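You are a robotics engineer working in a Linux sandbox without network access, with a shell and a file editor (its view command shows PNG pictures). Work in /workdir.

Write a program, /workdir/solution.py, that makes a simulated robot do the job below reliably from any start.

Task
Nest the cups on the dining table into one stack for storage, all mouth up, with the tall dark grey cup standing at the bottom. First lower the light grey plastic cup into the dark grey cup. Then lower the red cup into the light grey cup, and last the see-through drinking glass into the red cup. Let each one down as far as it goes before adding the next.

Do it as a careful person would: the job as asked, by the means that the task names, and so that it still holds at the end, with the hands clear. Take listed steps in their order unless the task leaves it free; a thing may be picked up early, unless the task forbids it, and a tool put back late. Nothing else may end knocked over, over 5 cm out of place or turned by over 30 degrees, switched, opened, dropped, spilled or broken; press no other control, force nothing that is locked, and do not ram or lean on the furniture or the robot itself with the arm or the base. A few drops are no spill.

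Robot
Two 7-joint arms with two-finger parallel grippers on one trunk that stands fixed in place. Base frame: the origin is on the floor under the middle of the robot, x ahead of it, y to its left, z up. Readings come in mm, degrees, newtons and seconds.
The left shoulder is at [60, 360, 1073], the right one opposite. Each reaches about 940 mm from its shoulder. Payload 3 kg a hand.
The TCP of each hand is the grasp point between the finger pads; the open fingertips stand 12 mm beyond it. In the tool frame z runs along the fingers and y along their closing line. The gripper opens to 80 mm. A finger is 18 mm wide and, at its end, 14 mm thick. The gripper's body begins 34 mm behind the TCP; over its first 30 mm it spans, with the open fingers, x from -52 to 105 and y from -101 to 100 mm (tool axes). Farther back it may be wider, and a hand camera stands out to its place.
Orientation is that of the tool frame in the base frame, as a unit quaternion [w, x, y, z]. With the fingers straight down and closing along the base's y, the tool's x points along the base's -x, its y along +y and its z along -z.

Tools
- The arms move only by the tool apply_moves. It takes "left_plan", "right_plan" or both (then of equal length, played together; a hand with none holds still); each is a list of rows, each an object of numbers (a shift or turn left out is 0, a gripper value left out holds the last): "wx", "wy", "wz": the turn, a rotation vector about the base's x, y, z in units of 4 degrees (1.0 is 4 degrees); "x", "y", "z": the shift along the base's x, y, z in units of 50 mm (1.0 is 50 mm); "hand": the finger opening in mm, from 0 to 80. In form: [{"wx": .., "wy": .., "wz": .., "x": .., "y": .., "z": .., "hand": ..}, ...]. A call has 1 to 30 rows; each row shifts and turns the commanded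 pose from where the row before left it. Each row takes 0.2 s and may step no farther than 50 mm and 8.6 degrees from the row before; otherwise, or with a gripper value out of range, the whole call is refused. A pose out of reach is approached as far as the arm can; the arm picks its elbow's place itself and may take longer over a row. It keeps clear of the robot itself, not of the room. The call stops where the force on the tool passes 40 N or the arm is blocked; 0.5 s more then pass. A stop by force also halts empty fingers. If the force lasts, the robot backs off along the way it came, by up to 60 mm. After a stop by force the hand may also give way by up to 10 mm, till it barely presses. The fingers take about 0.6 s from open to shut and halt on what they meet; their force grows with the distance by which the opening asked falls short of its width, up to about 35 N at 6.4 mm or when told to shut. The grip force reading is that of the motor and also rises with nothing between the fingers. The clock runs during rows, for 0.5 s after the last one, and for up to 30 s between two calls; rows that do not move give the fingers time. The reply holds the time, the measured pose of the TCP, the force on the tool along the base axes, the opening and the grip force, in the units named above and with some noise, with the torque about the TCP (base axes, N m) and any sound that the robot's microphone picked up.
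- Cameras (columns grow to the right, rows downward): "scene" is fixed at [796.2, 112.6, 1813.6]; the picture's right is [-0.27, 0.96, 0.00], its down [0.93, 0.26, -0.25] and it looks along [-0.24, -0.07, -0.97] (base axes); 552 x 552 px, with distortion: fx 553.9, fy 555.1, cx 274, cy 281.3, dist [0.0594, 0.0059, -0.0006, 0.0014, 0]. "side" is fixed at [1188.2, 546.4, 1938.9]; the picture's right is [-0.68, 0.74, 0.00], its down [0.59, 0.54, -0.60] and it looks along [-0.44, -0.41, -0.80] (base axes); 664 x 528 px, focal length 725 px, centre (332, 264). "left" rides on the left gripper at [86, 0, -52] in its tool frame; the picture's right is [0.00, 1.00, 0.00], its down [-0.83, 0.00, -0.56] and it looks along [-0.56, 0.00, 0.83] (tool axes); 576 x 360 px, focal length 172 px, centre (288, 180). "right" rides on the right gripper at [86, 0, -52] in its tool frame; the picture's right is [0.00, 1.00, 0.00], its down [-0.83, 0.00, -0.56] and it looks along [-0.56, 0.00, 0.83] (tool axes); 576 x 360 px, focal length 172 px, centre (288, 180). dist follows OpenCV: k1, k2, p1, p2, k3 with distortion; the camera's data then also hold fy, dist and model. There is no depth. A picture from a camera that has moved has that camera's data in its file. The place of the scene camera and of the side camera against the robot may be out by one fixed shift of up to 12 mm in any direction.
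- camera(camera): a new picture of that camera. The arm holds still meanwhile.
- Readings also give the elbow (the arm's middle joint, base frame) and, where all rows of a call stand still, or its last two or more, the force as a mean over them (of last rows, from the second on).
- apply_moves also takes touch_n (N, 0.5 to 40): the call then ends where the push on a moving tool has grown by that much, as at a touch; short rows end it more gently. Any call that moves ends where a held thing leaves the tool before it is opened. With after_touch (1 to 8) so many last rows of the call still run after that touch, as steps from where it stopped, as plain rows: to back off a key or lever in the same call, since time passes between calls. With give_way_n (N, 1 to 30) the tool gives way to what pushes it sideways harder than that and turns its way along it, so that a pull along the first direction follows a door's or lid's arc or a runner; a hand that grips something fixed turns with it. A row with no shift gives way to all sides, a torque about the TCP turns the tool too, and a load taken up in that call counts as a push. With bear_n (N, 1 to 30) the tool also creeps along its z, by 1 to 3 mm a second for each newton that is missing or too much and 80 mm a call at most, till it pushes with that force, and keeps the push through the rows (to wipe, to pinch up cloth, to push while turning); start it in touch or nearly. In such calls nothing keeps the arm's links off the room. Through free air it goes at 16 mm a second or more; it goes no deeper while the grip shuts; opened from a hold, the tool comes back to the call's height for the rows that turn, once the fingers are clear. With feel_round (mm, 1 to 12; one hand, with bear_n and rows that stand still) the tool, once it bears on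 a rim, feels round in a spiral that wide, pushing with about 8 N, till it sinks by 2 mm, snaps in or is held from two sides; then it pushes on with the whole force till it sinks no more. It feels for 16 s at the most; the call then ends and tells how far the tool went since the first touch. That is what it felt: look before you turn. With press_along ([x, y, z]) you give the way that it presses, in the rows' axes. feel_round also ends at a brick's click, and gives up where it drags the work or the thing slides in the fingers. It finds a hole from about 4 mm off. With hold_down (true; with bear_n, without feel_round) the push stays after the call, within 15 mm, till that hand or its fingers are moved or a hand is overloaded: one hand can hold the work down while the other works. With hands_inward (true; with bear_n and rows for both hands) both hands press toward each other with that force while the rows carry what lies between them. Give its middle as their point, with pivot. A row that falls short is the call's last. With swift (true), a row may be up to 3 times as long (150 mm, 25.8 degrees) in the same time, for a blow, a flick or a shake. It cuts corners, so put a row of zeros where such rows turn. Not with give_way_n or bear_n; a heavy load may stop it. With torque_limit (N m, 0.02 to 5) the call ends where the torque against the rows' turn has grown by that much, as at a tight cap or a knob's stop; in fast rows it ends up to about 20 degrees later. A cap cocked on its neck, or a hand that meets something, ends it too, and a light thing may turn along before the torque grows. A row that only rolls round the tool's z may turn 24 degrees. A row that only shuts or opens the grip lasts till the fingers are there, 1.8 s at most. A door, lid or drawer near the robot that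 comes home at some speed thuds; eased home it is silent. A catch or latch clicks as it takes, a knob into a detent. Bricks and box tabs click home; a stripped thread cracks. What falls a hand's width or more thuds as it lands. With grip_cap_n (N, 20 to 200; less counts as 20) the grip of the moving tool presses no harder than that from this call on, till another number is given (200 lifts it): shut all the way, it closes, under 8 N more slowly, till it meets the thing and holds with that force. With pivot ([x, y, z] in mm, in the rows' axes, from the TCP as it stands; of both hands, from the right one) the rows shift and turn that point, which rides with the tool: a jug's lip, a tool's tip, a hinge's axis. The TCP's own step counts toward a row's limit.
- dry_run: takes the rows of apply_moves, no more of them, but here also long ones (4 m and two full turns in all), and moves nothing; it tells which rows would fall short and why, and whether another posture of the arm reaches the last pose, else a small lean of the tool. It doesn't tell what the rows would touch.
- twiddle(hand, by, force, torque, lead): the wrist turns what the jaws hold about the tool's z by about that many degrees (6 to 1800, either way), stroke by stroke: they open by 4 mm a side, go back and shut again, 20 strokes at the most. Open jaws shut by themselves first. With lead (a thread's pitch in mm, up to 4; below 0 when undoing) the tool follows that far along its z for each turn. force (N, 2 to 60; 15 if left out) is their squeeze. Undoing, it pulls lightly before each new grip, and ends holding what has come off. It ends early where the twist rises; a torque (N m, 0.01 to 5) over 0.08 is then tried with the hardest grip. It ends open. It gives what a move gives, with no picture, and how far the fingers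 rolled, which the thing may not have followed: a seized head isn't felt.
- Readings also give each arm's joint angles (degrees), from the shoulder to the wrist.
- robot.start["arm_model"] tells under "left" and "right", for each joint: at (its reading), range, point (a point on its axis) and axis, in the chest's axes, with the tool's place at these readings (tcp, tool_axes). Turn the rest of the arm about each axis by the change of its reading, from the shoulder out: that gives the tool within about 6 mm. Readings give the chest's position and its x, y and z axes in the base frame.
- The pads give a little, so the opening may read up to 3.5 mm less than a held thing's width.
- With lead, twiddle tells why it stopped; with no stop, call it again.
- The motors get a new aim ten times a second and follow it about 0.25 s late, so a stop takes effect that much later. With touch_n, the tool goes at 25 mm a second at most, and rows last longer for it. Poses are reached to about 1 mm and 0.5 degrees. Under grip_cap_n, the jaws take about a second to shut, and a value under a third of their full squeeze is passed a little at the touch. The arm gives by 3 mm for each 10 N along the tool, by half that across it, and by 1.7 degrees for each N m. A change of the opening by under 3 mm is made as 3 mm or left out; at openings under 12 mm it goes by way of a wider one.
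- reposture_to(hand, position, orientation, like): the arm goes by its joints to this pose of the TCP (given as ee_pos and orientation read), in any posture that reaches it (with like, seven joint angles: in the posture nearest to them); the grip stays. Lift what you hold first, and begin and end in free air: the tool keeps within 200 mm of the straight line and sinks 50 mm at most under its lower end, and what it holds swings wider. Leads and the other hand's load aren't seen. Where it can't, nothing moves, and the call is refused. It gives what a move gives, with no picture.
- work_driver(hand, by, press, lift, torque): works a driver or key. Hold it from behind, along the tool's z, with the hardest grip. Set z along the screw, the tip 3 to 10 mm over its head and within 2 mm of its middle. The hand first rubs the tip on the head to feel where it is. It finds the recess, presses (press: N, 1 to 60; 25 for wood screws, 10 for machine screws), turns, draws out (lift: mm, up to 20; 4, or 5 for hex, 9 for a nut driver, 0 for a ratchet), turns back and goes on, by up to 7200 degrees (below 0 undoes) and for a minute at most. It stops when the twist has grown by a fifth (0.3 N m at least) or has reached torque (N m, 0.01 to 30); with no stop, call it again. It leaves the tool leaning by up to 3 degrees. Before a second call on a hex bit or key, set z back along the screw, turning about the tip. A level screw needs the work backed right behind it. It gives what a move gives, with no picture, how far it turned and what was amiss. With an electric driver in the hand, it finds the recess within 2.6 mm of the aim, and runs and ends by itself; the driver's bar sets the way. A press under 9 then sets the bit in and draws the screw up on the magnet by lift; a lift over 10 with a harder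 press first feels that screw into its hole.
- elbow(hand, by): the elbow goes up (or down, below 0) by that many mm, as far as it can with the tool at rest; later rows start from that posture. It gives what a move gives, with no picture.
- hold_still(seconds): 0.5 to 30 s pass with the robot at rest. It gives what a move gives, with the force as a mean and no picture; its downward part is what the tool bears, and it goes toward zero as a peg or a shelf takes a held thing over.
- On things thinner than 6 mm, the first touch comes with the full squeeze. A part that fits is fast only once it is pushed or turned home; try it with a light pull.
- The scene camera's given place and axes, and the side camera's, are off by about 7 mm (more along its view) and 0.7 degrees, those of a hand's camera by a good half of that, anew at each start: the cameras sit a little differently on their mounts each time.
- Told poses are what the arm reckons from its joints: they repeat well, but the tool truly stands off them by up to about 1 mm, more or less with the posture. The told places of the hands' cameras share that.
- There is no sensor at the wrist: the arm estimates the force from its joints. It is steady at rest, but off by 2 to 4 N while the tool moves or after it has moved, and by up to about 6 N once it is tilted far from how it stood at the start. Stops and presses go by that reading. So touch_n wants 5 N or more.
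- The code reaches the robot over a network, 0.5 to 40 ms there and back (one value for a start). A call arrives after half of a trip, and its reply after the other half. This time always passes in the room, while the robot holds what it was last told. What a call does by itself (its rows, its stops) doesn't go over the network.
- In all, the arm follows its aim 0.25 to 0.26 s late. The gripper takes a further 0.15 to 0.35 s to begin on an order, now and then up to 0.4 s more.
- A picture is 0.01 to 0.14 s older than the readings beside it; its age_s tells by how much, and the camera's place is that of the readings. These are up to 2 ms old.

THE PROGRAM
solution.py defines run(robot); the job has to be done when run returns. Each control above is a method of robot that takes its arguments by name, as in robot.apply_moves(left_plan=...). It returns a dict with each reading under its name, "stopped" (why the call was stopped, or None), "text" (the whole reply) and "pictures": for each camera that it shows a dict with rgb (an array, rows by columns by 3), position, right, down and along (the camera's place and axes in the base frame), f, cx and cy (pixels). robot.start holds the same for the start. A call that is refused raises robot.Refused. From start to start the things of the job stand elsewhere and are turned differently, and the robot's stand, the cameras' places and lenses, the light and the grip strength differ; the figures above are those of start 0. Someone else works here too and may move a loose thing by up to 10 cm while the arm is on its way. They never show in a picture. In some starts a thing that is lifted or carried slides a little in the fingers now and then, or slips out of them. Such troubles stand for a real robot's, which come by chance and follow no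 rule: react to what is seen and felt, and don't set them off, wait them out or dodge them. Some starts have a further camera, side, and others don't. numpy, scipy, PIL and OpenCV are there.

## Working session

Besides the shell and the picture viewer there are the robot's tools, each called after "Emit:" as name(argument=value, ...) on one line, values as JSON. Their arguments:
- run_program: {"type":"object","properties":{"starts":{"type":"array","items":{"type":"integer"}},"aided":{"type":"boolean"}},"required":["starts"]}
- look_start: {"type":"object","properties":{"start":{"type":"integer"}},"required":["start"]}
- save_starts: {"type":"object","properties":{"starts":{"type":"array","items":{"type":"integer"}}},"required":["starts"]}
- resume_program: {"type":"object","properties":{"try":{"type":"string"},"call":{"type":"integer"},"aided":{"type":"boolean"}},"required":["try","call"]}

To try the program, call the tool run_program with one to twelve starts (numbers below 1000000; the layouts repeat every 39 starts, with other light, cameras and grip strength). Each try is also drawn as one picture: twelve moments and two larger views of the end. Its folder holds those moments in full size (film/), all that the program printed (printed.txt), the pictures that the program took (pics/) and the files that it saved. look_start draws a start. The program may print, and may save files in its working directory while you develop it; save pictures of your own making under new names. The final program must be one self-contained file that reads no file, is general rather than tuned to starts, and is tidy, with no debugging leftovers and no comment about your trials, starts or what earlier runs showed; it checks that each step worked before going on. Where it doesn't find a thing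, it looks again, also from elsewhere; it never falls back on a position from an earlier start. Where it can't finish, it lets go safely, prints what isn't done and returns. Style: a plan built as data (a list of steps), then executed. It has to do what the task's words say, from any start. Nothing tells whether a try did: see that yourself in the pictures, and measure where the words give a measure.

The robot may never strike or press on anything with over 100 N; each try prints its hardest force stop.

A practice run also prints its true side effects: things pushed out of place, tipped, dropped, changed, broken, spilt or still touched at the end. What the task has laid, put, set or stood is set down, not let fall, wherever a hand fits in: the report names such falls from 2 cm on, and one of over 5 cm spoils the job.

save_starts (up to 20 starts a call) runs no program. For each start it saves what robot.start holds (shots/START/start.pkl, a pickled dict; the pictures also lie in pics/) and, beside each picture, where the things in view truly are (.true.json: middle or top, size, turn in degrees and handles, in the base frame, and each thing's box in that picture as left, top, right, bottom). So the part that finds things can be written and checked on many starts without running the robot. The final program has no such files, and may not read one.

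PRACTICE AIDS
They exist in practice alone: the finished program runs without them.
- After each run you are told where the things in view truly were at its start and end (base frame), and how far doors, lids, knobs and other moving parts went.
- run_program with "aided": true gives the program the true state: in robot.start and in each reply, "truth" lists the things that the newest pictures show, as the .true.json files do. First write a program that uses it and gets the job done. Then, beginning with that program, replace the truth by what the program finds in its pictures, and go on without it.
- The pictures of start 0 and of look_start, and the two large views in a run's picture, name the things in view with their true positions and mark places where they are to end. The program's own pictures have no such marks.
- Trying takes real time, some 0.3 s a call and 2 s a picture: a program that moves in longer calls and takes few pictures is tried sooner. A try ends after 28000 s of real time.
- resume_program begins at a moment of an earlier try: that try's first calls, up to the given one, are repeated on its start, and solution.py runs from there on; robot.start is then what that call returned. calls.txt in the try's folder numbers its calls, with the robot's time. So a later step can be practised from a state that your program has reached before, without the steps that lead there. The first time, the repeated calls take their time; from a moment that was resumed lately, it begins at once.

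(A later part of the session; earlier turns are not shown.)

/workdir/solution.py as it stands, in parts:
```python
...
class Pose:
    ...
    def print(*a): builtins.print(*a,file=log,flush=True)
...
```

Emit:
run_program(starts=[1,2,3,4,5,6,7,8,9,10,24,35], aided=true)

```text
start 1: the program ran to its end; ended at 134 s after 94 calls; force stops 0; side effects: none; picture: runs/005_start1/film.png
truly, at the start (base frame, mm): plastic cup middle [725.0, 35.0, 814.0], turned 176.0 degrees; tall plastic cup middle [582.0, 88.0, 824.0], turned -102.0 degrees; plastic cup middle [748.0, 182.0, 805.0], turned -143.0 degrees; drinking glass middle [835.0, -49.0, 813.0], turned -95.0 degrees; lid middle [735.0, 370.0, 816.0], turned 135.0 degrees; modelling clay tub middle [735.0, 370.0, 789.0], turned 135.0 degrees; bottle cap middle [450.0, 148.0, 767.0], turned 135.0 degrees; charging cable middle [650.0, 399.0, 740.0]
truly, at the end (base frame, mm): plastic cup middle [584.0, 90.0, 885.0], turned 175.0 degrees; tall plastic cup middle [584.0, 90.0, 824.0], turned -108.0 degrees; plastic cup middle [584.0, 90.0, 937.0], turned -153.0 degrees; drinking glass middle [584.0, 90.0, 978.0], turned -95.0 degrees
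truly, parts that move: keyboard delete key slides from 0 (shut) to 2 (open) mm: -0 at the start, -0 to -0 on the way, -0 at the end; keyboard zero key slides from 0 (shut) to 2 (open) mm: -0 at the start, -0 to -0 on the way, -0 at the end; keyboard nine key slides from 0 (shut) to 2 (open) mm: -0 at the start, -0 to -0 on the way, -0 at the end; keyboard p key slides from 0 (shut) to 2 (open) mm: -0 at the start, -0 to -0 on the way, -0 at the end; keyboard eight key slides from 0 (shut) to 2 (open) mm: -0 at the start, -0 to -0 on the way, -0 at the end; keyboard enter key slides from 0 (shut) to 2 (open) mm: -0 at the start, -0 to -0 on the way, -0 at the end; keyboard seven key slides from 0 (shut) to 2 (open) mm: -0 at the start, -0 to -0 on the way, -0 at the end; keyboard o key slides from 0 (shut) to 2 (open) mm: -0 at the start, -0 to -0 on the way, -0 at the end

start 2: the program crashed; ended at 82 s after 63 calls; force stops 0; side effects: none; picture: runs/005_start2/film.png
truly, at the start (base frame, mm): plastic cup middle [709.0, 79.0, 814.0], turned 53.0 degrees; tall plastic cup middle [592.0, 126.0, 824.0], turned 135.0 degrees; plastic cup middle [803.0, 216.0, 805.0], turned 123.0 degrees; drinking glass middle [899.0, -113.0, 813.0], turned 102.0 degrees; lid middle [770.0, 405.0, 816.0], turned 135.0 degrees; modelling clay tub middle [770.0, 405.0, 789.0], turned 135.0 degrees; bottle cap middle [485.0, 183.0, 767.0], turned 135.0 degrees; charging cable middle [685.0, 434.0, 740.0]
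truly, at the end (base frame, mm): plastic cup middle [594.0, 125.0, 886.0], turned 52.0 degrees; tall plastic cup middle [594.0, 125.0, 824.0], turned 129.0 degrees; plastic cup middle [593.0, 125.0, 937.0], turned 124.0 degrees; drinking glass middle [957.0, -181.0, 813.0], turned 92.0 degrees; keyboard seven key middle [1145.0, -102.0, 777.0], slid to -0.0 (shut 0.0, open 2.0); keyboard eight key middle [1142.0, -81.0, 777.0], slid to -0.0 (shut 0.0, open 2.0); keyboard six key middle [1149.0, -124.0, 777.0], slid to -0.0 (shut 0.0, open 2.0); keyboard nine key middle [1139.0, -60.0, 777.0], slid to -0.0 (shut 0.0, open 2.0); keyboard five key middle [1152.0, -145.0, 777.0], slid to -0.0 (shut 0.0, open 2.0); keyboard zero key middle [1135.0, -39.0, 777.0], slid to -0.0 (shut 0.0, open 2.0); door key middle [887.0, 91.0, 762.0], turned 145.0 degrees; keyboard four key middle [1155.0, -166.0, 777.0], slid to -0.0 (shut 0.0, open 2.0); keyboard three key middle [1159.0, -187.0, 777.0], slid to -0.0 (shut 0.0, open 2.0); keyboard u key middle [1164.0, -92.0, 777.0], slid to -0.0 (shut 0.0, open 2.0); keyboard y key middle [1168.0, -113.0, 777.0], slid to -0.0 (shut 0.0, open 2.0); keyboard i key middle [1161.0, -71.0, 777.0], slid to -0.0 (shut 0.0, open 2.0)
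truly, parts that move: keyboard delete key slides from 0 (shut) to 2 (open) mm: -0 at the start, -0 to -0 on the way, -0 at the end; keyboard zero key slides from 0 (shut) to 2 (open) mm: -0 at the start, -0 to -0 on the way, -0 at the end; keyboard nine key slides from 0 (shut) to 2 (open) mm: -0 at the start, -0 to -0 on the way, -0 at the end; keyboard enter key slides from 0 (shut) to 2 (open) mm: -0 at the start, -0 to -0 on the way, -0 at the end; keyboard p key slides from 0 (shut) to 2 (open) mm: -0 at the start, -0 to -0 on the way, -0 at the end; keyboard eight key slides from 0 (shut) to 2 (open) mm: -0 at the start, -0 to -0 on the way, -0 at the end; keyboard seven key slides from 0 (shut) to 2 (open) mm: -0 at the start, -0 to -0 on the way, -0 at the end; keyboard six key slides from 0 (shut) to 2 (open) mm: -0 at the start, -0 to -0 on the way, -0 at the end
Traceback (most recent call last):
  File "solution.py", line 170, in run
    a, g, yaw = choose(cup, into, ('left', 'right'))
                ~~~~~~^^^^^^^^^^^^^^^^^^^^^^^^^^^^^^
  File "solution.py", line 162, in choose
    raise RuntimeError('no grasp')
RuntimeError: no grasp

start 3: the program ran to its end; ended at 106 s after 80 calls; force stops 0; side effects: none; picture: runs/005_start3/film.png
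truly, at the start (base frame, mm): plastic cup middle [654.0, 67.0, 814.0], turned 120.0 degrees; tall plastic cup middle [515.0, 132.0, 824.0], turned -46.0 degrees; plastic cup middle [711.0, 221.0, 805.0], turned -65.0 degrees; drinking glass middle [778.0, -31.0, 813.0], turned -117.0 degrees; bottle cap middle [415.0, 183.0, 767.0], turned 135.0 degrees; lid middle [699.0, 405.0, 816.0], turned 135.0 degrees; door key middle [816.0, 91.0, 762.0], turned 145.0 degrees; screwdriver middle [848.0, 123.0, 771.0], turned -97.0 degrees; modelling clay tub middle [699.0, 405.0, 789.0], turned 135.0 degrees
truly, at the end (base frame, mm): plastic cup middle [516.0, 133.0, 885.0], turned 119.0 degrees; tall plastic cup middle [516.0, 133.0, 824.0], turned -56.0 degrees; plastic cup middle [516.0, 133.0, 935.0], turned -65.0 degrees; drinking glass middle [516.0, 133.0, 976.0], turned -92.0 degrees
truly, parts that move: keyboard delete key slides from 0 (shut) to 2 (open) mm: -0 at the start, -0 to -0 on the way, -0 at the end; keyboard zero key slides from 0 (shut) to 2 (open) mm: -0 at the start, -0 to -0 on the way, -0 at the end; keyboard nine key slides from 0 (shut) to 2 (open) mm: -0 at the start, -0 to -0 on the way, -0 at the end; keyboard p key slides from 0 (shut) to 2 (open) mm: -0 at the start, -0 to -0 on the way, -0 at the end; keyboard enter key slides from 0 (shut) to 2 (open) mm: -0 at the start, -0 to -0 on the way, -0 at the end; keyboard eight key slides from 0 (shut) to 2 (open) mm: -0 at the start, -0 to -0 on the way, -0 at the end; keyboard shift key slides from 0 (shut) to 2 (open) mm: -0 at the start, -0 to -0 on the way, -0 at the end; keyboard seven key slides from 0 (shut) to 2 (open) mm: -0 at the start, -0 to -0 on the way, -0 at the end

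start 4: the program ran to its end; ended at 111 s after 81 calls; force stops 0; side effects: none; picture: runs/005_start4/film.png
truly, at the start (base frame, mm): plastic cup middle [637.0, 122.0, 814.0], turned -87.0 degrees; tall plastic cup middle [486.0, 161.0, 824.0], turned 135.0 degrees; plastic cup middle [680.0, 274.0, 805.0], turned -58.0 degrees; drinking glass middle [724.0, 7.0, 813.0], turned -87.0 degrees; lid middle [664.0, 440.0, 816.0], turned 135.0 degrees; modelling clay tub middle [664.0, 440.0, 789.0], turned 135.0 degrees; charging cable middle [579.0, 470.0, 740.0]
truly, at the end (base frame, mm): plastic cup middle [490.0, 161.0, 885.0], turned -87.0 degrees; tall plastic cup middle [490.0, 161.0, 824.0], turned 134.0 degrees; plastic cup middle [490.0, 161.0, 936.0], turned -82.0 degrees; drinking glass middle [490.0, 161.0, 978.0], turned -88.0 degrees; lid middle [664.0, 440.0, 816.0], turned 135.0 degrees
truly, parts that move: keyboard delete key slides from 0 (shut) to 2 (open) mm: -0 at the start, -0 to -0 on the way, -0 at the end; keyboard zero key slides from 0 (shut) to 2 (open) mm: -0 at the start, -0 to -0 on the way, -0 at the end; keyboard enter key slides from 0 (shut) to 2 (open) mm: -0 at the start, -0 to -0 on the way, -0 at the end; keyboard nine key slides from 0 (shut) to 2 (open) mm: -0 at the start, -0 to -0 on the way, -0 at the end; keyboard p key slides from 0 (shut) to 2 (open) mm: -0 at the start, -0 to -0 on the way, -0 at the end; keyboard eight key slides from 0 (shut) to 2 (open) mm: -0 at the start, -0 to -0 on the way, -0 at the end; keyboard seven key slides from 0 (shut) to 2 (open) mm: -0 at the start, -0 to -0 on the way, -0 at the end; keyboard o key slides from 0 (shut) to 2 (open) mm: -0 at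 the start, -0 to -0 on the way, -0 at the end

start 5: the program ran to its end; ended at 119 s after 90 calls; force stops 0; side effects: none; picture: runs/005_start5/film.png
truly, at the start (base frame, mm): plastic cup middle [668.0, 66.0, 814.0], turned 94.0 degrees; tall plastic cup middle [529.0, 115.0, 824.0], turned -139.0 degrees; plastic cup middle [682.0, 238.0, 805.0], turned 14.0 degrees; drinking glass middle [851.0, -170.0, 813.0], turned -45.0 degrees; lid middle [699.0, 405.0, 816.0], turned 135.0 degrees; modelling clay tub middle [699.0, 405.0, 789.0], turned 135.0 degrees
truly, at the end (base frame, mm): plastic cup middle [529.0, 113.0, 896.0], turned 97.0 degrees; tall plastic cup middle [529.0, 113.0, 824.0], turned -135.0 degrees; plastic cup middle [529.0, 114.0, 948.0], turned -7.0 degrees; drinking glass middle [529.0, 114.0, 989.0], turned -45.0 degrees
truly, parts that move: keyboard delete key slides from 0 (shut) to 2 (open) mm: -0 at the start, -0 to -0 on the way, -0 at the end; keyboard zero key slides from 0 (shut) to 2 (open) mm: -0 at the start, -0 to -0 on the way, -0 at the end; keyboard nine key slides from 0 (shut) to 2 (open) mm: -0 at the start, -0 to -0 on the way, -0 at the end; keyboard enter key slides from 0 (shut) to 2 (open) mm: -0 at the start, -0 to -0 on the way, -0 at the end; keyboard p key slides from 0 (shut) to 2 (open) mm: -0 at the start, -0 to -0 on the way, -0 at the end; keyboard eight key slides from 0 (shut) to 2 (open) mm: -0 at the start, -0 to -0 on the way, -0 at the end; keyboard seven key slides from 0 (shut) to 2 (open) mm: -0 at the start, -0 to -0 on the way, -0 at the end; keyboard o key slides from 0 (shut) to 2 (open) mm: -0 at the start, -0 to -0 on the way, -0 at the end

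start 6: the program ran to its end; ended at 115 s after 93 calls; force stops 0; side effects: none; picture: runs/005_start6/film.png
truly, at the start (base frame, mm): plastic cup middle [700.0, 133.0, 814.0], turned 60.0 degrees; tall plastic cup middle [550.0, 197.0, 824.0], turned -40.0 degrees; plastic cup middle [709.0, 313.0, 805.0], turned -32.0 degrees; drinking glass middle [738.0, -9.0, 813.0], turned -27.0 degrees; lid middle [699.0, 476.0, 816.0], turned 135.0 degrees; bottle cap middle [415.0, 254.0, 767.0], turned 135.0 degrees; modelling clay tub middle [699.0, 476.0, 789.0], turned 135.0 degrees; charging cable middle [614.0, 505.0, 740.0]
truly, at the end (base frame, mm): plastic cup middle [553.0, 198.0, 886.0], turned 57.0 degrees; tall plastic cup middle [553.0, 198.0, 824.0], turned -46.0 degrees; plastic cup middle [553.0, 198.0, 946.0], turned -34.0 degrees; drinking glass middle [553.0, 198.0, 988.0], turned -27.0 degrees
truly, parts that move: keyboard delete key slides from 0 (shut) to 2 (open) mm: -0 at the start, -0 to -0 on the way, -0 at the end; keyboard zero key slides from 0 (shut) to 2 (open) mm: -0 at the start, -0 to -0 on the way, -0 at the end; keyboard nine key slides from 0 (shut) to 2 (open) mm: -0 at the start, -0 to -0 on the way, -0 at the end; keyboard enter key slides from 0 (shut) to 2 (open) mm: -0 at the start, -0 to -0 on the way, -0 at the end; keyboard p key slides from 0 (shut) to 2 (open) mm: -0 at the start, -0 to -0 on the way, -0 at the end; keyboard eight key slides from 0 (shut) to 2 (open) mm: -0 at the start, -0 to -0 on the way, -0 at the end; keyboard o key slides from 0 (shut) to 2 (open) mm: -0 at the start, -0 to -0 on the way, -0 at the end; keyboard seven key slides from 0 (shut) to 2 (open) mm: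 -0 at the start, -0 to -0 on the way, -0 at the end

start 7: the program ran to its end; ended at 114 s after 91 calls; force stops 0; side effects: none; picture: runs/005_start7/film.png
truly, at the start (base frame, mm): plastic cup middle [704.0, 82.0, 814.0], turned -178.0 degrees; tall plastic cup middle [533.0, 143.0, 824.0], turned -125.0 degrees; plastic cup middle [742.0, 310.0, 805.0], turned 140.0 degrees; drinking glass middle [803.0, -74.0, 813.0], turned 121.0 degrees; lid middle [699.0, 405.0, 816.0], turned 135.0 degrees
truly, at the end (base frame, mm): plastic cup middle [536.0, 145.0, 889.0], turned 177.0 degrees; tall plastic cup middle [536.0, 145.0, 824.0], turned -119.0 degrees; plastic cup middle [535.0, 145.0, 948.0], turned 117.0 degrees; drinking glass middle [536.0, 145.0, 990.0], turned 147.0 degrees
truly, parts that move: keyboard delete key slides from 0 (shut) to 2 (open) mm: -0 at the start, -0 to -0 on the way, -0 at the end; keyboard zero key slides from 0 (shut) to 2 (open) mm: -0 at the start, -0 to -0 on the way, -0 at the end; keyboard enter key slides from 0 (shut) to 2 (open) mm: -0 at the start, -0 to -0 on the way, -0 at the end; keyboard shift key slides from 0 (shut) to 2 (open) mm: -0 at the start, -0 to -0 on the way, -0 at the end; keyboard o key slides from 0 (shut) to 2 (open) mm: -0 at the start, -0 to -0 on the way, -0 at the end; keyboard eight key slides from 0 (shut) to 2 (open) mm: -0 at the start, -0 to -0 on the way, -0 at the end; keyboard nine key slides from 0 (shut) to 2 (open) mm: -0 at the start, -0 to -0 on the way, -0 at the end; keyboard p key slides from 0 (shut) to 2 (open) mm: -0 at the start, -0 to -0 on the way, -0 at the end

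start 8: the program ran to its end; ended at 111 s after 82 calls; force stops 0; side effects: none; picture: runs/005_start8/film.png
truly, at the start (base frame, mm): plastic cup middle [754.0, 33.0, 814.0], turned -133.0 degrees; tall plastic cup middle [548.0, 87.0, 824.0], turned 63.0 degrees; plastic cup middle [771.0, 233.0, 805.0], turned -119.0 degrees; drinking glass middle [791.0, -114.0, 813.0], turned 76.0 degrees; lid middle [735.0, 370.0, 816.0], turned 135.0 degrees; modelling clay tub middle [735.0, 370.0, 789.0], turned 135.0 degrees
truly, at the end (base frame, mm): plastic cup middle [549.0, 87.0, 893.0], turned -142.0 degrees; tall plastic cup middle [549.0, 87.0, 824.0], turned 63.0 degrees; plastic cup middle [550.0, 87.0, 944.0], turned -111.0 degrees; drinking glass middle [550.0, 87.0, 986.0], turned 100.0 degrees
truly, parts that move: keyboard delete key slides from 0 (shut) to 2 (open) mm: -0 at the start, -0 to -0 on the way, -0 at the end; keyboard zero key slides from 0 (shut) to 2 (open) mm: -0 at the start, -0 to -0 on the way, -0 at the end; keyboard nine key slides from 0 (shut) to 2 (open) mm: -0 at the start, -0 to -0 on the way, -0 at the end; keyboard p key slides from 0 (shut) to 2 (open) mm: -0 at the start, -0 to -0 on the way, -0 at the end; keyboard eight key slides from 0 (shut) to 2 (open) mm: -0 at the start, -0 to -0 on the way, -0 at the end; keyboard enter key slides from 0 (shut) to 2 (open) mm: -0 at the start, -0 to -0 on the way, -0 at the end; keyboard seven key slides from 0 (shut) to 2 (open) mm: -0 at the start, -0 to -0 on the way, -0 at the end; keyboard six key slides from 0 (shut) to 2 (open) mm: -0 at the start, -0 to -0 on the way, -0 at the end

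start 9: the program ran to its end; ended at 107 s after 82 calls; force stops 0; side effects: none; picture: runs/005_start9/film.png
truly, at the start (base frame, mm): plastic cup middle [567.0, 52.0, 814.0], turned 53.0 degrees; tall plastic cup middle [465.0, 119.0, 824.0], turned 104.0 degrees; plastic cup middle [688.0, 281.0, 805.0], turned -93.0 degrees; drinking glass middle [747.0, -124.0, 813.0], turned 35.0 degrees; lid middle [629.0, 405.0, 816.0], turned 135.0 degrees; modelling clay tub middle [629.0, 405.0, 789.0], turned 135.0 degrees; charging cable middle [543.0, 434.0, 740.0]
truly, at the end (base frame, mm): plastic cup middle [469.0, 118.0, 897.0], turned 56.0 degrees; tall plastic cup middle [469.0, 118.0, 824.0], turned 110.0 degrees; plastic cup middle [470.0, 119.0, 948.0], turned -118.0 degrees; drinking glass middle [470.0, 119.0, 990.0], turned 35.0 degrees; lid middle [629.0, 405.0, 816.0], turned 135.0 degrees
truly, parts that move: keyboard delete key slides from 0 (shut) to 2 (open) mm: -0 at the start, -0 to -0 on the way, -0 at the end; keyboard zero key slides from 0 (shut) to 2 (open) mm: -0 at the start, -0 to -0 on the way, -0 at the end; keyboard nine key slides from 0 (shut) to 2 (open) mm: -0 at the start, -0 to -0 on the way, -0 at the end; keyboard p key slides from 0 (shut) to 2 (open) mm: -0 at the start, -0 to -0 on the way, -0 at the end; keyboard enter key slides from 0 (shut) to 2 (open) mm: -0 at the start, -0 to -0 on the way, -0 at the end; keyboard eight key slides from 0 (shut) to 2 (open) mm: -0 at the start, -0 to -0 on the way, -0 at the end; keyboard shift key slides from 0 (shut) to 2 (open) mm: -0 at the start, -0 to -0 on the way, -0 at the end; keyboard seven key slides from 0 (shut) to 2 (open) mm: -0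 at the start, -0 to -0 on the way, -0 at the end

start 10: the program ran to its end; ended at 118 s after 87 calls; force stops 0; side effects: none; picture: runs/005_start10/film.png
truly, at the start (base frame, mm): plastic cup middle [664.0, 45.0, 814.0], turned 135.0 degrees; tall plastic cup middle [536.0, 109.0, 824.0], turned -36.0 degrees; plastic cup middle [747.0, 238.0, 805.0], turned -145.0 degrees; drinking glass middle [820.0, -69.0, 813.0], turned 127.0 degrees; bottle cap middle [415.0, 183.0, 767.0], turned 135.0 degrees; lid middle [699.0, 405.0, 816.0], turned 135.0 degrees
truly, at the end (base frame, mm): plastic cup middle [538.0, 108.0, 885.0], turned 136.0 degrees; tall plastic cup middle [538.0, 108.0, 824.0], turned -40.0 degrees; plastic cup middle [538.0, 108.0, 937.0], turned -148.0 degrees; drinking glass middle [538.0, 108.0, 979.0], turned 127.0 degrees
truly, parts that move: keyboard delete key slides from 0 (shut) to 2 (open) mm: -0 at the start, -0 to -0 on the way, -0 at the end; keyboard zero key slides from 0 (shut) to 2 (open) mm: -0 at the start, -0 to -0 on the way, -0 at the end; keyboard nine key slides from 0 (shut) to 2 (open) mm: -0 at the start, -0 to -0 on the way, -0 at the end; keyboard p key slides from 0 (shut) to 2 (open) mm: -0 at the start, -0 to -0 on the way, -0 at the end; keyboard enter key slides from 0 (shut) to 2 (open) mm: -0 at the start, -0 to -0 on the way, -0 at the end; keyboard o key slides from 0 (shut) to 2 (open) mm: -0 at the start, -0 to -0 on the way, -0 at the end; keyboard eight key slides from 0 (shut) to 2 (open) mm: -0 at the start, -0 to -0 on the way, -0 at the end; keyboard colon key slides from 0 (shut) to 2 (open) mm: -0 at the start, -0 to -0 on the way, -0 at the end

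start 24: the program ran to its end; ended at 121 s after 90 calls; force stops 0; side effects: none; picture: runs/005_start24/film.png
truly, at the start (base frame, mm): plastic cup middle [649.0, 123.0, 814.0], turned 57.0 degrees; tall plastic cup middle [486.0, 161.0, 824.0], turned 135.0 degrees; plastic cup middle [697.0, 330.0, 805.0], turned 17.0 degrees; drinking glass middle [919.0, -175.0, 813.0], turned 55.0 degrees; bottle cap middle [379.0, 219.0, 767.0], turned 135.0 degrees; lid middle [664.0, 440.0, 816.0], turned 135.0 degrees; door key middle [781.0, 127.0, 762.0], turned 145.0 degrees; screwdriver middle [813.0, 158.0, 771.0], turned -97.0 degrees
truly, at the end (base frame, mm): plastic cup middle [488.0, 161.0, 885.0], turned 60.0 degrees; tall plastic cup middle [488.0, 161.0, 824.0], turned 135.0 degrees; plastic cup middle [488.0, 161.0, 936.0], turned -7.0 degrees; drinking glass middle [487.0, 160.0, 978.0], turned 58.0 degrees; lid middle [664.0, 440.0, 816.0], turned 135.0 degrees
truly, parts that move: keyboard delete key slides from 0 (shut) to 2 (open) mm: -0 at the start, -0 to -0 on the way, -0 at the end; keyboard zero key slides from 0 (shut) to 2 (open) mm: -0 at the start, -0 to -0 on the way, -0 at the end; keyboard enter key slides from 0 (shut) to 2 (open) mm: -0 at the start, -0 to -0 on the way, -0 at the end; keyboard nine key slides from 0 (shut) to 2 (open) mm: -0 at the start, -0 to -0 on the way, -0 at the end; keyboard p key slides from 0 (shut) to 2 (open) mm: -0 at the start, -0 to -0 on the way, -0 at the end; keyboard eight key slides from 0 (shut) to 2 (open) mm: -0 at the start, -0 to -0 on the way, -0 at the end; keyboard o key slides from 0 (shut) to 2 (open) mm: -0 at the start, -0 to -0 on the way, -0 at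 the end; keyboard three key slides from 0 (shut) to 2 (open) mm: -0 at the start, -0 to -0 on the way, -0 at the end

start 35: the program ran to its end; ended at 120 s after 85 calls; force stops 0; side effects: none; picture: runs/005_start35/film.png
truly, at the start (base frame, mm): plastic cup middle [708.0, 21.0, 814.0], turned -15.0 degrees; tall plastic cup middle [521.0, 126.0, 824.0], turned 135.0 degrees; plastic cup middle [740.0, 282.0, 805.0], turned 112.0 degrees; drinking glass middle [907.0, -167.0, 813.0], turned 113.0 degrees; lid middle [699.0, 405.0, 816.0], turned 135.0 degrees; bottle cap middle [415.0, 183.0, 767.0], turned 135.0 degrees
truly, at the end (base frame, mm): plastic cup middle [524.0, 126.0, 886.0], turned -12.0 degrees; tall plastic cup middle [524.0, 126.0, 824.0], turned 137.0 degrees; plastic cup middle [524.0, 126.0, 937.0], turned 101.0 degrees; drinking glass middle [523.0, 125.0, 979.0], turned 115.0 degrees
truly, parts that move: keyboard delete key slides from 0 (shut) to 2 (open) mm: -0 at the start, -0 to -0 on the way, -0 at the end; keyboard zero key slides from 0 (shut) to 2 (open) mm: -0 at the start, -0 to -0 on the way, -0 at the end; keyboard nine key slides from 0 (shut) to 2 (open) mm: -0 at the start, -0 to -0 on the way, -0 at the end; keyboard eight key slides from 0 (shut) to 2 (open) mm: -0 at the start, -0 to -0 on the way, -0 at the end; keyboard p key slides from 0 (shut) to 2 (open) mm: -0 at the start, -0 to -0 on the way, -0 at the end; keyboard seven key slides from 0 (shut) to 2 (open) mm: -0 at the start, -0 to -0 on the way, -0 at the end; keyboard o key slides from 0 (shut) to 2 (open) mm: -0 at the start, -0 to -0 on the way, -0 at the end; keyboard five key slides from 0 (shut) to 2 (open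) mm: -0 at the start, -0 to -0 on the way, -0 at the end
```

```bash
cd /workdir; cat > an1.py <<'E'
import re,sys,glob
for d in sorted(glob.glob('runs/005_*')):
    print('==',d); prev={}; out=''
    for l in open(d+'/log.txt'):
        if 'choice' in l: print('  ',l.strip()[:110]); continue
        if 'short' in l: print('  ',l.strip()[:110]); continue
        if 'look' in l: continue
        cur={m[0]:(eval(m[1]),int(m[2])) for m in re.findall(r'([LDRG])(\[[^\]]*\])t(\d+)',l)}
        w=l.split()
        tag=w[2] if len(w)>2 else ''
        if tag in('park','high','hover','down'):
            for k in cur:
                if k in prev and max(abs(a-b) for a,b in zip(cur[k][0],prev[k][0]))>3: print('   MOVED',k,prev[k],cur[k],l[:45])
        if 'heard' in l or 'left the' in l: print('   EVENT',l[:250])
        if tag in('seat','push','away'):
            f=re.findall(r'\[[^\]]*\]',l)
            out+=f" {tag[0]}:{eval(f[1])[2]:.0f}N/"+','.join(str(cur[k][0][2]) for k in 'LRG' if k in cur and cur[k][0][2]>900)
            if tag=='away': print('    ',out, [cur[k][1] for k in cur]); out=''
        prev.update(cur)
E
python3 an1.py
```

```text
== runs/005_start1
   choice 1.8 ('right', 90, 0, 1) 26 632 646 564 every row is in reach
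      s:1N/941 p:3N/941 p:6N/941 p:8N/941 p:12N/940 p:15N/940 a:-1N/940 [0, 0, 0, 0]
   short 5.9 [42.0, 21.1, -0.7, 105.2, -0.5, 49.7, -79.1]
   choice 0.6 ('left', 0, 0, 1) 84 626 650 534 every row is in reach
      s:-1N/940,989 p:2N/940,989 p:4N/940,989 p:8N/940,989 p:10N/940,988 p:14N/940,988 a:-1N/940,984 [0, 0, 0, 0]
   short 5.0 [12.2, 10.2, 10.4, 112.2, 4.8, 58.4, -7.5]
   choice 5.4 ('right', 165, -38, 0) 83 650 657 534 every row is in reach
   MOVED G ([835, -49, 865], 0) ([819, -57, 865], 0)   89.4 r hover [835.2, -48.2, 906.6] [0.3, 3.
   choice 4.7 ('right', 165, -30, 0) 95 643 659 555 every row is in reach
   MOVED G ([819, -57, 865], 0) ([768, -81, 865], 0)   91.4 r high [815.7, -58.1, 1053.9] [-0.1, 2
   choice 2.4 ('right', 30, 20, 0) 107 618 647 572 every row is in reach
      s:-0N/940,982,1031 p:3N/940,982,1031 p:6N/940,982,1031 p:8N/940,982,1031 p:12N/940,982,1031 p:15N/940,982,1031 a:-1N/939,982,1030 [0, 0, 0, 1]
   short 6.9 [43.0, 15.8, -3.1, 104.5, 6.7, 40.1, -15.9]
== runs/005_start10
   choice 0.5 ('left', 30, 0, 1) 46 622 639 501 every row is in reach
   MOVED L ([664, 45, 868], 0) ([747, 64, 868], 0)   11.8 l hover [696.5, 65.4, 906.8] [1.3, -1.
   choice 0.4 ('left', 30, 0, -1) 48 635 650 451 every row is in reach
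      s:-1N/941 p:3N/941 p:7N/940 p:9N/940 p:14N/940 a:-1N/940 [0, 0, 0, 0]
   short 4.9 [23.4, 1.7, 9.2, 131.7, -6.3, 45.1, -16.3]
   choice 0.4 ('left', 30, 0, -1) 52 582 607 476 every row is in reach
      s:1N/940,982 p:4N/940,982 p:8N/940,982 p:12N/940,982 p:16N/940,982 a:-0N/940,983 [0, 0, 0, 0]
   short 5.1 [23.1, 0.0, 10.3, 126.6, -7.3, 52.8, -2.4]
   choice 4.6 ('right', 165, -30, 0) 140 642 658 539 every row is in reach
      s:2N/940,982,1032 p:6N/940,982,1032 p:7N/940,982,1032 p:11N/940,982,1032 p:14N/940,982,1031 a:-1N/939,982,1031 [0, 0, 0, 0]
   short 5.5 [47.3, 11.7, 0.0, 110.8, -32.4, 38.8, -116.5]
== runs/005_start2
   choice 0.9 ('left', 30, 0, 1) 32 648 664 542 every row is in reach
      s:2N/944 p:5N/943 p:4N/941 p:8N/941 p:12N/941 p:15N/941 a:1N/940 [0, 0, 0, 0]
   short 3.8 [12.9, 15.6, 7.3, 111.5, 1.8, 55.2, -34.8]
   choice 0.6 ('left', 45, 0, -1) 32 628 650 495 every row is in reach
      s:1N/940,983 p:4N/940,982 p:7N/940,982 p:11N/940,982 p:14N/940,982 a:0N/940,982 [0, 0, 1, 0]
   short 5.3 [18.5, 4.2, 10.1, 121.9, -8.0, 51.1, -22.5]
   choice 7.8 ('right', 180, -45, 0) 203 678 676 538 every row is in reach
   short 4.0 [9.9, 47.1, 8.7, 69.3, -12.8, 19.2, -172.9]
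   MOVED G ([899, -113, 865], 0) ([913, -129, 865], 0)   79.8 r hover [898.9, -112.4, 912.1] [-2.8, 
   choice 9.1 ('right', 180, -45, 0) 220 689 686 540 every row is in reach
   MOVED G ([913, -129, 865], 0) ([957, -181, 865], 0)   81.6 r high [915.3, -132.6, 1051.3] [-1.8, 
== runs/005_start24
   choice 0.3 ('left', 15, 0, 1) 45 563 581 424 every row is in reach
   MOVED L ([649, 123, 868], 0) ([635, 74, 868], 0)   11.8 l hover [672.3, 153.9, 906.0] [-0.5, -
   choice 0.3 ('left', 15, 0, 1) 36 571 589 426 every row is in reach
   MOVED L ([635, 74, 868], 0) ([626, 42, 868], 0)   13.5 l high [660.9, 100.9, 957.9] [-0.3, 0.
   choice 0.3 ('left', 15, 0, 1) 38 577 595 428 every row is in reach
      s:0N/942 p:4N/941 p:7N/941 p:9N/941 p:13N/941 a:-0N/940 [0, 0, 0, 0]
   short 3.7 [11.3, -3.0, 8.3, 136.4, 5.9, 48.5, -28.8]
   choice 0.4 ('left', 15, 0, 1) 140 569 596 441 every row is in reach
      s:0N/940,988 p:4N/940,988 p:8N/940,988 p:10N/940,987 p:15N/940,987 a:2N/940,983 [0, 0, 0, 0]
   short 3.8 [9.8, -7.1, 8.9, 133.2, 8.1, 56.0, -25.9]
   choice 8.2 ('right', 180, -45, 0) 308 682 680 510 every row is in reach
      s:1N/940,982,1032 p:5N/940,982,1032 p:6N/940,982,1031 p:12N/940,982,1031 p:13N/940,982,1031 a:-0N/939,981,1030 [0, 0, 0, 2]
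   short 5.6 [64.0, 10.7, -11.3, 114.5, -57.2, 31.1, -94.2]
== runs/005_start3
   choice 0.5 ('left', 30, 0, 1) 38 603 621 473 every row is in reach
      s:1N/941 p:6N/941 p:9N/941 p:13N/941 a:-2N/941 [0, 0, 0, 0]
   short 3.5 [12.5, 4.1, 9.5, 127.4, 3.7, 50.9, -36.7]
   choice 0.4 ('left', 30, 0, 1) 98 611 637 477 every row is in reach
      s:-1N/940,983 p:3N/940,983 p:7N/940,982 p:11N/940,982 p:13N/940,982 a:0N/940,982 [0, 0, 0, 0]
   short 5.3 [11.0, -0.1, 9.8, 125.9, 6.8, 56.7, -25.3]
   choice 3.1 ('right', 15, 20, 0) 152 641 667 555 every row is in reach
      s:-2N/939,980,1029 p:1N/939,980,1029 p:4N/939,980,1029 p:8N/939,980,1029 p:12N/939,980,1028 p:15N/939,980,1028 a:-2N/939,980,1028 [0, 0, 0, 1]
   short 6.6 [34.3, 12.0, 12.9, 107.2, 3.3, 41.8, -17.5]
== runs/005_start35
   choice 0.4 ('left', 30, 0, -1) 46 618 633 428 every row is in reach
      s:-0N/949 p:2N/948 p:6N/948 p:10N/948 p:12N/948 a:-1N/941 [0, 0, 0, 0]
   short 3.7 [16.4, -3.7, 14.9, 136.7, -4.0, 45.1, -22.8]
   choice 0.4 ('left', 15, 0, 1) 143 615 641 484 every row is in reach
      s:0N/940,991 p:4N/940,991 p:6N/940,990 p:10N/940,990 p:14N/940,990 a:-1N/940,990 [0, 0, 1, 0]
   short 5.2 [9.5, -0.1, 11.7, 124.6, 6.6, 57.9, -24.2]
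   choice 7.1 ('right', 180, -45, 0) 260 673 672 501 every row is in reach
      s:-1N/940,987,1036 p:3N/940,987,1035 p:6N/940,986,1035 p:8N/940,986,1035 p:9N/940,985,1034 p:9N/940,982,1031 p:12N/940,982,1031 p:15N/940,982,1031 a:-1N/940,982,1031 [0, 0, 0, 1]
   short 6.2 [72.8, 10.5, -26.1, 116.9, -54.7, 25.1, -99.2]
== runs/005_start4
   choice 0.4 ('left', 15, 0, 1) 32 552 571 424 every row is in reach
      s:1N/941 p:4N/941 p:7N/940 p:10N/940 p:14N/940 a:-2N/940 [0, 0, 0, 0]
   short 4.9 [10.3, -3.2, 9.3, 136.8, 5.8, 48.2, -24.5]
   choice 0.4 ('left', 15, 0, 1) 109 557 585 443 every row is in reach
      s:1N/940,991 p:5N/940,991 p:8N/940,991 p:11N/940,991 p:10N/939,989 p:13N/939,989 a:-0N/938,988 [0, 0, 1, 0]
   short 4.8 [9.1, -7.1, 9.4, 133.1, 8.0, 55.9, -25.6]
   choice 2.4 ('right', 30, 20, 0) 136 616 646 559 every row is in reach
      s:1N/939,981,1030 p:6N/939,980,1030 p:7N/939,980,1030 p:10N/939,981,1030 p:14N/939,981,1030 a:2N/939,981,1030 [0, 0, 0, 0]
   short 5.5 [56.4, 13.4, -6.8, 107.9, 7.1, 39.2, -13.2]
== runs/005_start5
   choice 0.5 ('left', 15, 0, 1) 31 603 620 480 every row is in reach
   MOVED L ([668, 66, 868], 0) ([715, 26, 868], 0)   11.6 l hover [693.2, 95.6, 906.0] [0.1, -1.
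   choice 0.4 ('left', 30, 0, -1) 36 622 637 440 every row is in reach
   MOVED L ([715, 26, 868], 0) ([740, 5, 868], 0)   13.7 l high [682.9, 4.7, 958.1] [1.0, -0.3,
   choice 0.7 ('left', 45, 0, -1) 73 642 657 427 every row is in reach
      s:1N/952 p:6N/952 p:10N/952 p:14N/952 a:-0N/952 [0, 0, 0, 0]
   short 3.1 [16.1, -2.9, 15.3, 135.3, -3.5, 44.8, -38.7]
   choice 0.4 ('left', 15, 0, 1) 88 565 596 499 every row is in reach
      s:-1N/951,996 p:-0N/951,994 p:4N/951,994 p:9N/951,994 p:10N/951,993 p:14N/951,993 a:-1N/951,993 [1, 0, 1, 0]
   short 4.3 [10.6, 2.2, 11.6, 121.5, 6.3, 58.2, -23.8]
   choice 4.6 ('right', 165, -30, 0) 226 642 660 551 every row is in reach
      s:1N/951,993,1042 p:5N/951,993,1041 p:8N/951,993,1041 p:10N/951,993,1041 p:12N/950,993,1041 a:-1N/950,993,1041 [1, 0, 1, 1]
   short 5.0 [58.4, 11.7, -9.8, 108.9, -30.9, 43.6, -109.9]
== runs/005_start6
   choice 0.5 ('left', 30, 0, 1) 41 620 637 480 every row is in reach
   MOVED L ([700, 133, 868], 0) ([762, 129, 868], 0)   11.7 l hover [730.6, 157.9, 906.4] [0.2, 0.
   choice 0.6 ('left', 45, 0, -1) 43 614 629 416 every row is in reach
   MOVED L ([762, 129, 868], 0) ([772, 128, 868], 0)   13.5 l high [726.0, 111.2, 957.6] [-0.1, 1.
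   choice 0.6 ('left', 45, 0, -1) 40 624 639 416 every row is in reach
      s:1N/948 p:1N/947 p:2N/945 p:0N/942 p:3N/942 p:7N/942 p:11N/941 p:10N/940 p:14N/940 a:-1N/940 [0, 0, 0, 0]
   short 4.8 [13.9, -3.8, 8.2, 138.7, -4.1, 42.2, -38.1]
   choice 0.4 ('left', 30, 0, 1) 88 596 623 485 every row is in reach
      s:1N/940,993 p:4N/940,993 p:9N/940,993 p:10N/940,993 p:14N/940,993 a:-0N/940,993 [0, 0, 1, 0]
   short 5.0 [7.9, 0.7, 4.8, 123.4, 6.6, 58.2, -25.2]
   choice 2.5 ('right', 30, 20, 0) 133 621 653 626 every row is in reach
      s:-0N/940,992,1040 p:2N/940,992,1040 p:5N/940,992,1040 p:8N/940,992,1040 p:11N/940,992,1040 p:14N/940,992,1040 a:-1N/940,991,1040 [0, 0, 1, 1]
   short 6.9 [48.1, 24.7, -0.2, 89.8, 4.8, 45.5, -12.0]
== runs/005_start7
   choice 0.3 ('left', 15, 0, 1) 54 629 646 472 every row is in reach
   MOVED L ([704, 82, 868], 0) ([678, 28, 868], 0)   11.7 l hover [728.3, 112.0, 906.6] [-0.5, 0
   choice 0.3 ('left', 15, 0, 1) 41 630 646 475 every row is in reach
   MOVED L ([678, 28, 868], 0) ([675, 22, 868], 0)   13.4 l high [704.2, 56.1, 958.0] [-0.9, 0.4
   choice 0.3 ('left', 15, 0, 1) 41 630 646 475 every row is in reach
      s:-0N/950 p:3N/950 p:6N/950 p:9N/950 p:12N/950 p:16N/950 a:-1N/950 [0, 0, 0, 0]
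   short 7.3 [13.1, 4.7, 7.1, 125.6, 4.2, 51.5, -26.2]
   choice 0.4 ('left', 15, 0, 1) 140 615 643 491 every row is in reach
      s:0N/948,1000 p:4N/948,999 p:6N/947,999 p:9N/947,999 p:13N/947,998 a:-0N/947,998 [0, 0, 1, 0]
   short 4.2 [10.6, 0.7, 8.3, 122.2, 6.8, 59.6, -24.2]
   choice 4.0 ('right', 0, 20, 0) 181 645 675 578 every row is in reach
      s:-2N/946,996,1045 p:1N/946,996,1044 p:2N/945,995,1043 p:6N/944,994,1043 p:8N/944,994,1042 p:11N/944,994,1042 p:12N/943,993,1042 a:0N/943,993,1042 [0, 0, 1, 1]
   short 5.0 [36.4, 15.5, 11.4, 103.3, -5.3, 41.7, 3.6]
== runs/005_start8
   choice 0.7 ('left', 45, 0, -1) 51 642 657 459 every row is in reach
      s:0N/951 p:4N/951 p:7N/951 p:9N/951 p:13N/950 a:-1N/950 [1, 0, 0, 0]
   short 4.7 [19.6, 2.0, 13.2, 130.0, -5.6, 44.9, -34.1]
   choice 0.4 ('left', 30, 0, -1) 70 607 633 501 every row is in reach
      s:-0N/949,999 p:2N/949,999 p:6N/949,998 p:9N/948,998 p:11N/948,998 p:15N/948,998 a:-0N/948,997 [1, 0, 1, 0]
   short 4.4 [22.7, 3.5, 12.3, 119.5, -8.0, 57.1, -0.6]
   choice 2.5 ('right', 15, 20, 0) 158 622 654 551 every row is in reach
      s:-2N/948,990,1039 p:1N/948,990,1039 p:4N/948,990,1039 p:8N/947,989,1039 p:11N/947,989,1038 p:14N/947,989,1038 a:1N/947,989,1038 [1, 0, 1, 1]
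   short 5.9 [31.1, 10.7, 11.1, 110.5, 4.5, 39.4, -18.8]
== runs/005_start9
   choice 0.9 ('left', 30, -10, 1) 37 565 586 470 every row is in reach
      s:2N/952 p:7N/952 p:10N/952 p:12N/952 a:0N/952 [1, 0, 0, 0]
   choice 0.4 ('left', 15, 0, 1) 143 564 596 447 every row is in reach
      s:2N/951,1001 p:4N/951,1001 p:7N/951,1001 p:11N/951,1001 p:15N/951,1001 a:1N/951,1000 [1, 0, 1, 0]
   short 5.0 [10.8, -7.8, 13.5, 131.9, 8.9, 58.3, -26.4]
   choice 1.5 ('right', 30, 10, 0) 226 609 653 558 every row is in reach
      s:0N/951,998,1047 p:2N/951,997,1046 p:6N/951,997,1046 p:8N/951,996,1046 p:10N/951,996,1045 p:10N/951,993,1042 p:11N/951,993,1042 p:15N/951,993,1042 a:0N/951,993,1042 [1, 0, 1, 0]
   short 6.1 [38.5, 9.2, 11.7, 108.4, -2.2, 52.9, 2.1]
```

```bash
cd /workdir; cat > an2.py <<'E'
import re,sys,glob, numpy as np
for d in sorted(glob.glob(sys.argv[1])):
    print('==',d); k=-1; out=''
    for l in open(d+'/log.txt'):
        w=l.split()
        if len(w)<4 or w[2] not in('down','shut','lift20','lift','carry','enter','seat'): continue
        cur={m[0]:(np.array(eval(m[1])),int(m[2])) for m in re.findall(r'([LDRG])(\[[^\]]*\])t(\d+)',l)}
        f=re.findall(r'\[[^\]]*\]',l); tcp=np.array(eval(f[0])); op=l.split(']')[2].split()[:2]
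        n=min((c for c in cur if c!='D'),key=lambda c:np.linalg.norm(cur[c][0]-tcp))
        v=cur[n][0]-tcp
        if w[2]=='down': out=f'  {n}'
        out+=f" {w[2][:5]}:{np.hypot(*v[:2]):.0f},{v[2]:.0f},t{cur[n][1]}"+(f",o{op[0]}" if w[2]!='down' else '')+(f",f{op[1]}" if w[2]=='shut' else '')
        if w[2]=='seat': print(out)
E
python3 an2.py 'runs/005_*'; head -12 runs/004_start24/calls.txt | tr '\n' ';'; echo;  head -12 runs/005_start24/calls.txt| tr '\n' ';'
```

```text
== runs/005_start1
  L down:38,13,t0 shut:37,12,t0,o5.5,f40.7 lift2:37,12,t1,o5.5 lift:37,12,t1,o5.5 carry:37,11,t1,o5.5 enter:37,11,t1,o5.5 seat:38,12,t1,o5.5
  R down:39,10,t0 shut:38,10,t0,o5.3,f41.2 lift2:38,10,t1,o5.3 lift:38,10,t1,o5.2 carry:38,10,t1,o5.2 enter:38,10,t1,o5.2 seat:37,10,t0,o5.2
  G down:1,11,t0 shut:0,11,t0,o69.5,f41.1 lift2:0,11,t0,o69.5 lift:0,11,t0,o69.5 carry:1,10,t1,o69.5 enter:1,10,t1,o69.5 seat:1,11,t1,o69.5
== runs/005_start10
  L down:39,12,t0 shut:38,12,t0,o4.8,f30.7 lift2:38,12,t0,o4.8 lift:38,11,t1,o4.5 carry:38,12,t1,o4.5 enter:38,11,t1,o4.5 seat:38,12,t0,o4.8
  R down:39,11,t0 shut:38,12,t1,o2.8,f31.2 lift2:39,12,t1,o2.8 lift:39,11,t1,o2.8 carry:38,12,t1,o2.8 enter:38,11,t1,o2.8 seat:38,11,t1,o2.8
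  G down:0,12,t0 shut:1,12,t0,o69.2,f31.0 lift2:1,11,t0,o69.2 lift:2,11,t0,o69.2 carry:2,12,t0,o69.2 enter:2,10,t0,o69.2 seat:1,11,t0,o69.2
== runs/005_start2
  L down:39,12,t0 shut:37,12,t0,o2.6,f38.4 lift2:37,11,t1,o2.6 lift:37,12,t1,o2.6 carry:37,12,t1,o2.6 enter:38,12,t1,o2.6 seat:37,12,t1,o2.6
  R down:40,10,t0 shut:38,10,t1,o2.6,f39.2 lift2:38,10,t1,o2.6 lift:39,11,t1,o2.6 carry:38,11,t1,o2.6 enter:38,10,t1,o2.6 seat:38,11,t1,o2.6
== runs/005_start24
  L down:39,12,t0 shut:38,12,t0,o4.0,f30.8 lift2:38,12,t1,o3.8 lift:38,12,t1,o3.8 carry:38,11,t1,o3.8 enter:37,12,t1,o3.8 seat:38,12,t1,o3.8
  R down:39,10,t0 shut:39,11,t1,o2.9,f30.7 lift2:39,11,t1,o2.9 lift:39,10,t1,o2.9 carry:38,10,t1,o2.9 enter:38,10,t1,o2.9 seat:39,11,t1,o2.9
  G down:1,6,t0 shut:0,6,t0,o69.4,f31.1 lift2:0,6,t0,o69.4 lift:0,6,t0,o69.4 carry:2,5,t0,o69.1 enter:2,6,t0,o69.1 seat:1,6,t0,o69.1
== runs/005_start3
  L down:39,13,t0 shut:38,12,t0,o2.9,f29.0 lift2:38,12,t0,o2.9 lift:39,12,t0,o2.9 carry:38,12,t0,o2.9 enter:38,12,t0,o2.9 seat:38,12,t0,o2.9
  R down:39,11,t0 shut:39,10,t0,o5.1,f29.1 lift2:38,10,t1,o5.1 lift:38,10,t0,o5.1 carry:39,11,t0,o5.1 enter:38,10,t0,o5.1 seat:38,11,t0,o5.1
  G down:1,12,t0 shut:0,12,t0,o68.6,f28.6 lift2:0,-10,t0,o67.8 lift:1,-11,t0,o67.6 carry:1,-11,t1,o67.6 enter:1,-10,t1,o67.6 seat:1,-10,t1,o67.6
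== runs/005_start35
  L down:39,12,t0 shut:38,12,t1,o3.1,f27.4 lift2:37,11,t2,o2.9 lift:38,11,t2,o2.9 carry:37,11,t2,o2.9 enter:38,11,t2,o2.9 seat:38,12,t1,o2.9
  R down:39,10,t0 shut:38,10,t0,o4.4,f26.5 lift2:39,11,t1,o4.4 lift:38,10,t1,o3.3 carry:39,10,t1,o2.9 enter:38,10,t0,o2.9 seat:38,10,t1,o2.9
  G down:1,6,t0 shut:0,6,t0,o68.6,f27.2 lift2:0,6,t0,o68.6 lift:1,6,t0,o68.6 carry:2,5,t1,o68.2 enter:2,5,t1,o68.2 seat:2,6,t1,o68.2
== runs/005_start4
  L down:39,12,t0 shut:39,12,t1,o5.0,f35.6 lift2:38,12,t1,o5.0 lift:39,11,t1,o5.0 carry:38,12,t1,o5.0 enter:38,12,t1,o5.0 seat:38,12,t1,o5.0
  R down:39,10,t0 shut:39,11,t1,o2.8,f36.3 lift2:39,11,t1,o2.8 lift:39,11,t1,o2.8 carry:38,10,t1,o2.8 enter:38,11,t1,o2.8 seat:39,10,t1,o2.8
  G down:0,12,t0 shut:0,12,t0,o69.7,f36.4 lift2:0,11,t0,o69.7 lift:1,12,t0,o69.7 carry:1,11,t0,o69.7 enter:1,11,t0,o69.7 seat:1,11,t0,o69.7
== runs/005_start5
  L down:39,12,t0 shut:38,12,t0,o5.2,f40.4 lift2:37,11,t1,o5.2 lift:38,12,t1,o5.2 carry:37,12,t1,o5.2 enter:38,12,t1,o5.2 seat:38,12,t0,o5.2
  R down:39,11,t0 shut:39,12,t1,o2.8,f41.4 lift2:38,11,t1,o2.8 lift:38,11,t1,o2.8 carry:39,11,t1,o2.8 enter:39,11,t1,o2.8 seat:39,12,t1,o2.8
  G down:0,12,t0 shut:0,12,t0,o69.4,f40.7 lift2:0,12,t1,o69.4 lift:1,12,t0,o69.4 carry:1,12,t0,o69.4 enter:0,12,t0,o69.4 seat:0,12,t0,o69.4
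== runs/005_start6
  L down:39,12,t0 shut:38,11,t0,o5.0,f40.0 lift2:37,11,t1,o5.0 lift:37,12,t1,o5.0 carry:37,11,t1,o5.0 enter:38,11,t1,o5.0 seat:38,11,t1,o5.0
  R down:39,11,t0 shut:38,12,t1,o2.9,f40.0 lift2:38,12,t1,o2.9 lift:39,12,t1,o2.9 carry:38,11,t1,o2.9 enter:38,12,t1,o2.9 seat:38,11,t1,o2.9
  G down:0,12,t0 shut:0,12,t0,o69.5,f39.7 lift2:1,11,t1,o69.5 lift:0,12,t1,o69.5 carry:0,12,t0,o69.5 enter:0,12,t0,o69.5 seat:0,11,t0,o69.5
== runs/005_start7
  L down:38,12,t0 shut:38,11,t0,o3.8,f38.0 lift2:38,12,t1,o3.8 lift:37,12,t1,o3.8 carry:37,11,t1,o3.8 enter:37,11,t1,o3.8 seat:38,11,t1,o3.8
  R down:39,10,t0 shut:38,10,t0,o5.2,f37.7 lift2:37,9,t1,o5.2 lift:38,10,t1,o5.2 carry:38,10,t1,o5.2 enter:38,10,t1,o5.2 seat:38,10,t0,o5.2
  G down:1,12,t0 shut:1,12,t1,o68.7,f38.6 lift2:1,12,t1,o68.7 lift:1,12,t1,o68.7 carry:1,12,t1,o68.7 enter:1,11,t1,o68.7 seat:1,12,t1,o68.7
== runs/005_start8
  L down:39,12,t0 shut:38,12,t0,o3.6,f39.4 lift2:37,12,t1,o3.6 lift:37,12,t0,o3.6 carry:38,12,t0,o3.6 enter:38,12,t0,o3.6 seat:38,12,t0,o3.6
  R down:39,9,t0 shut:38,9,t1,o3.6,f39.1 lift2:38,10,t1,o3.6 lift:38,10,t0,o3.6 carry:38,10,t0,o3.6 enter:37,9,t0,o3.6 seat:38,10,t1,o3.6
  G down:0,12,t0 shut:0,12,t0,o69.7,f38.9 lift2:1,11,t0,o69.7 lift:0,11,t0,o69.7 carry:1,11,t0,o69.7 enter:1,12,t0,o69.7 seat:1,11,t0,o69.7
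== runs/005_start9
  L down:39,12,t0 shut:38,12,t0,o3.5,f34.9 lift2:37,11,t0,o3.5 lift:38,12,t0,o3.5 carry:37,12,t0,o3.5 enter:38,12,t0,o3.5 seat:38,12,t0,o3.5
  R down:39,11,t0 shut:38,12,t1,o2.9,f35.3 lift2:38,12,t1,o2.9 lift:38,12,t1,o2.9 carry:38,12,t1,o2.9 enter:38,11,t1,o2.9 seat:38,11,t1,o2.9
  G down:2,11,t0 shut:1,11,t1,o69.8,f35.4 lift2:1,10,t1,o69.8 lift:1,10,t0,o69.8 carry:1,11,t0,o69.8 enter:1,10,t0,o69.8 seat:1,11,t0,o69.8
1 2.1 s apply_moves;2 5.8 s apply_moves;3 6.0 s dry_run;4 10.5 s apply_moves;5 10.5 s camera;6 11.7 s apply_moves;7 11.7 s camera;8 14.2 s apply_moves;9 15.3 s apply_moves;10 16.2 s apply_moves;11 16.2 s camera;12 18.0 s apply_moves;
1 2.1 s apply_moves;2 6.0 s apply_moves;3 6.2 s dry_run;4 10.7 s apply_moves;5 10.7 s camera;6 11.8 s apply_moves;7 11.8 s camera;8 12.0 s dry_run;9 13.5 s apply_moves;10 13.6 s camera;11 13.7 s dry_run;12 15.0 s apply_moves;
```

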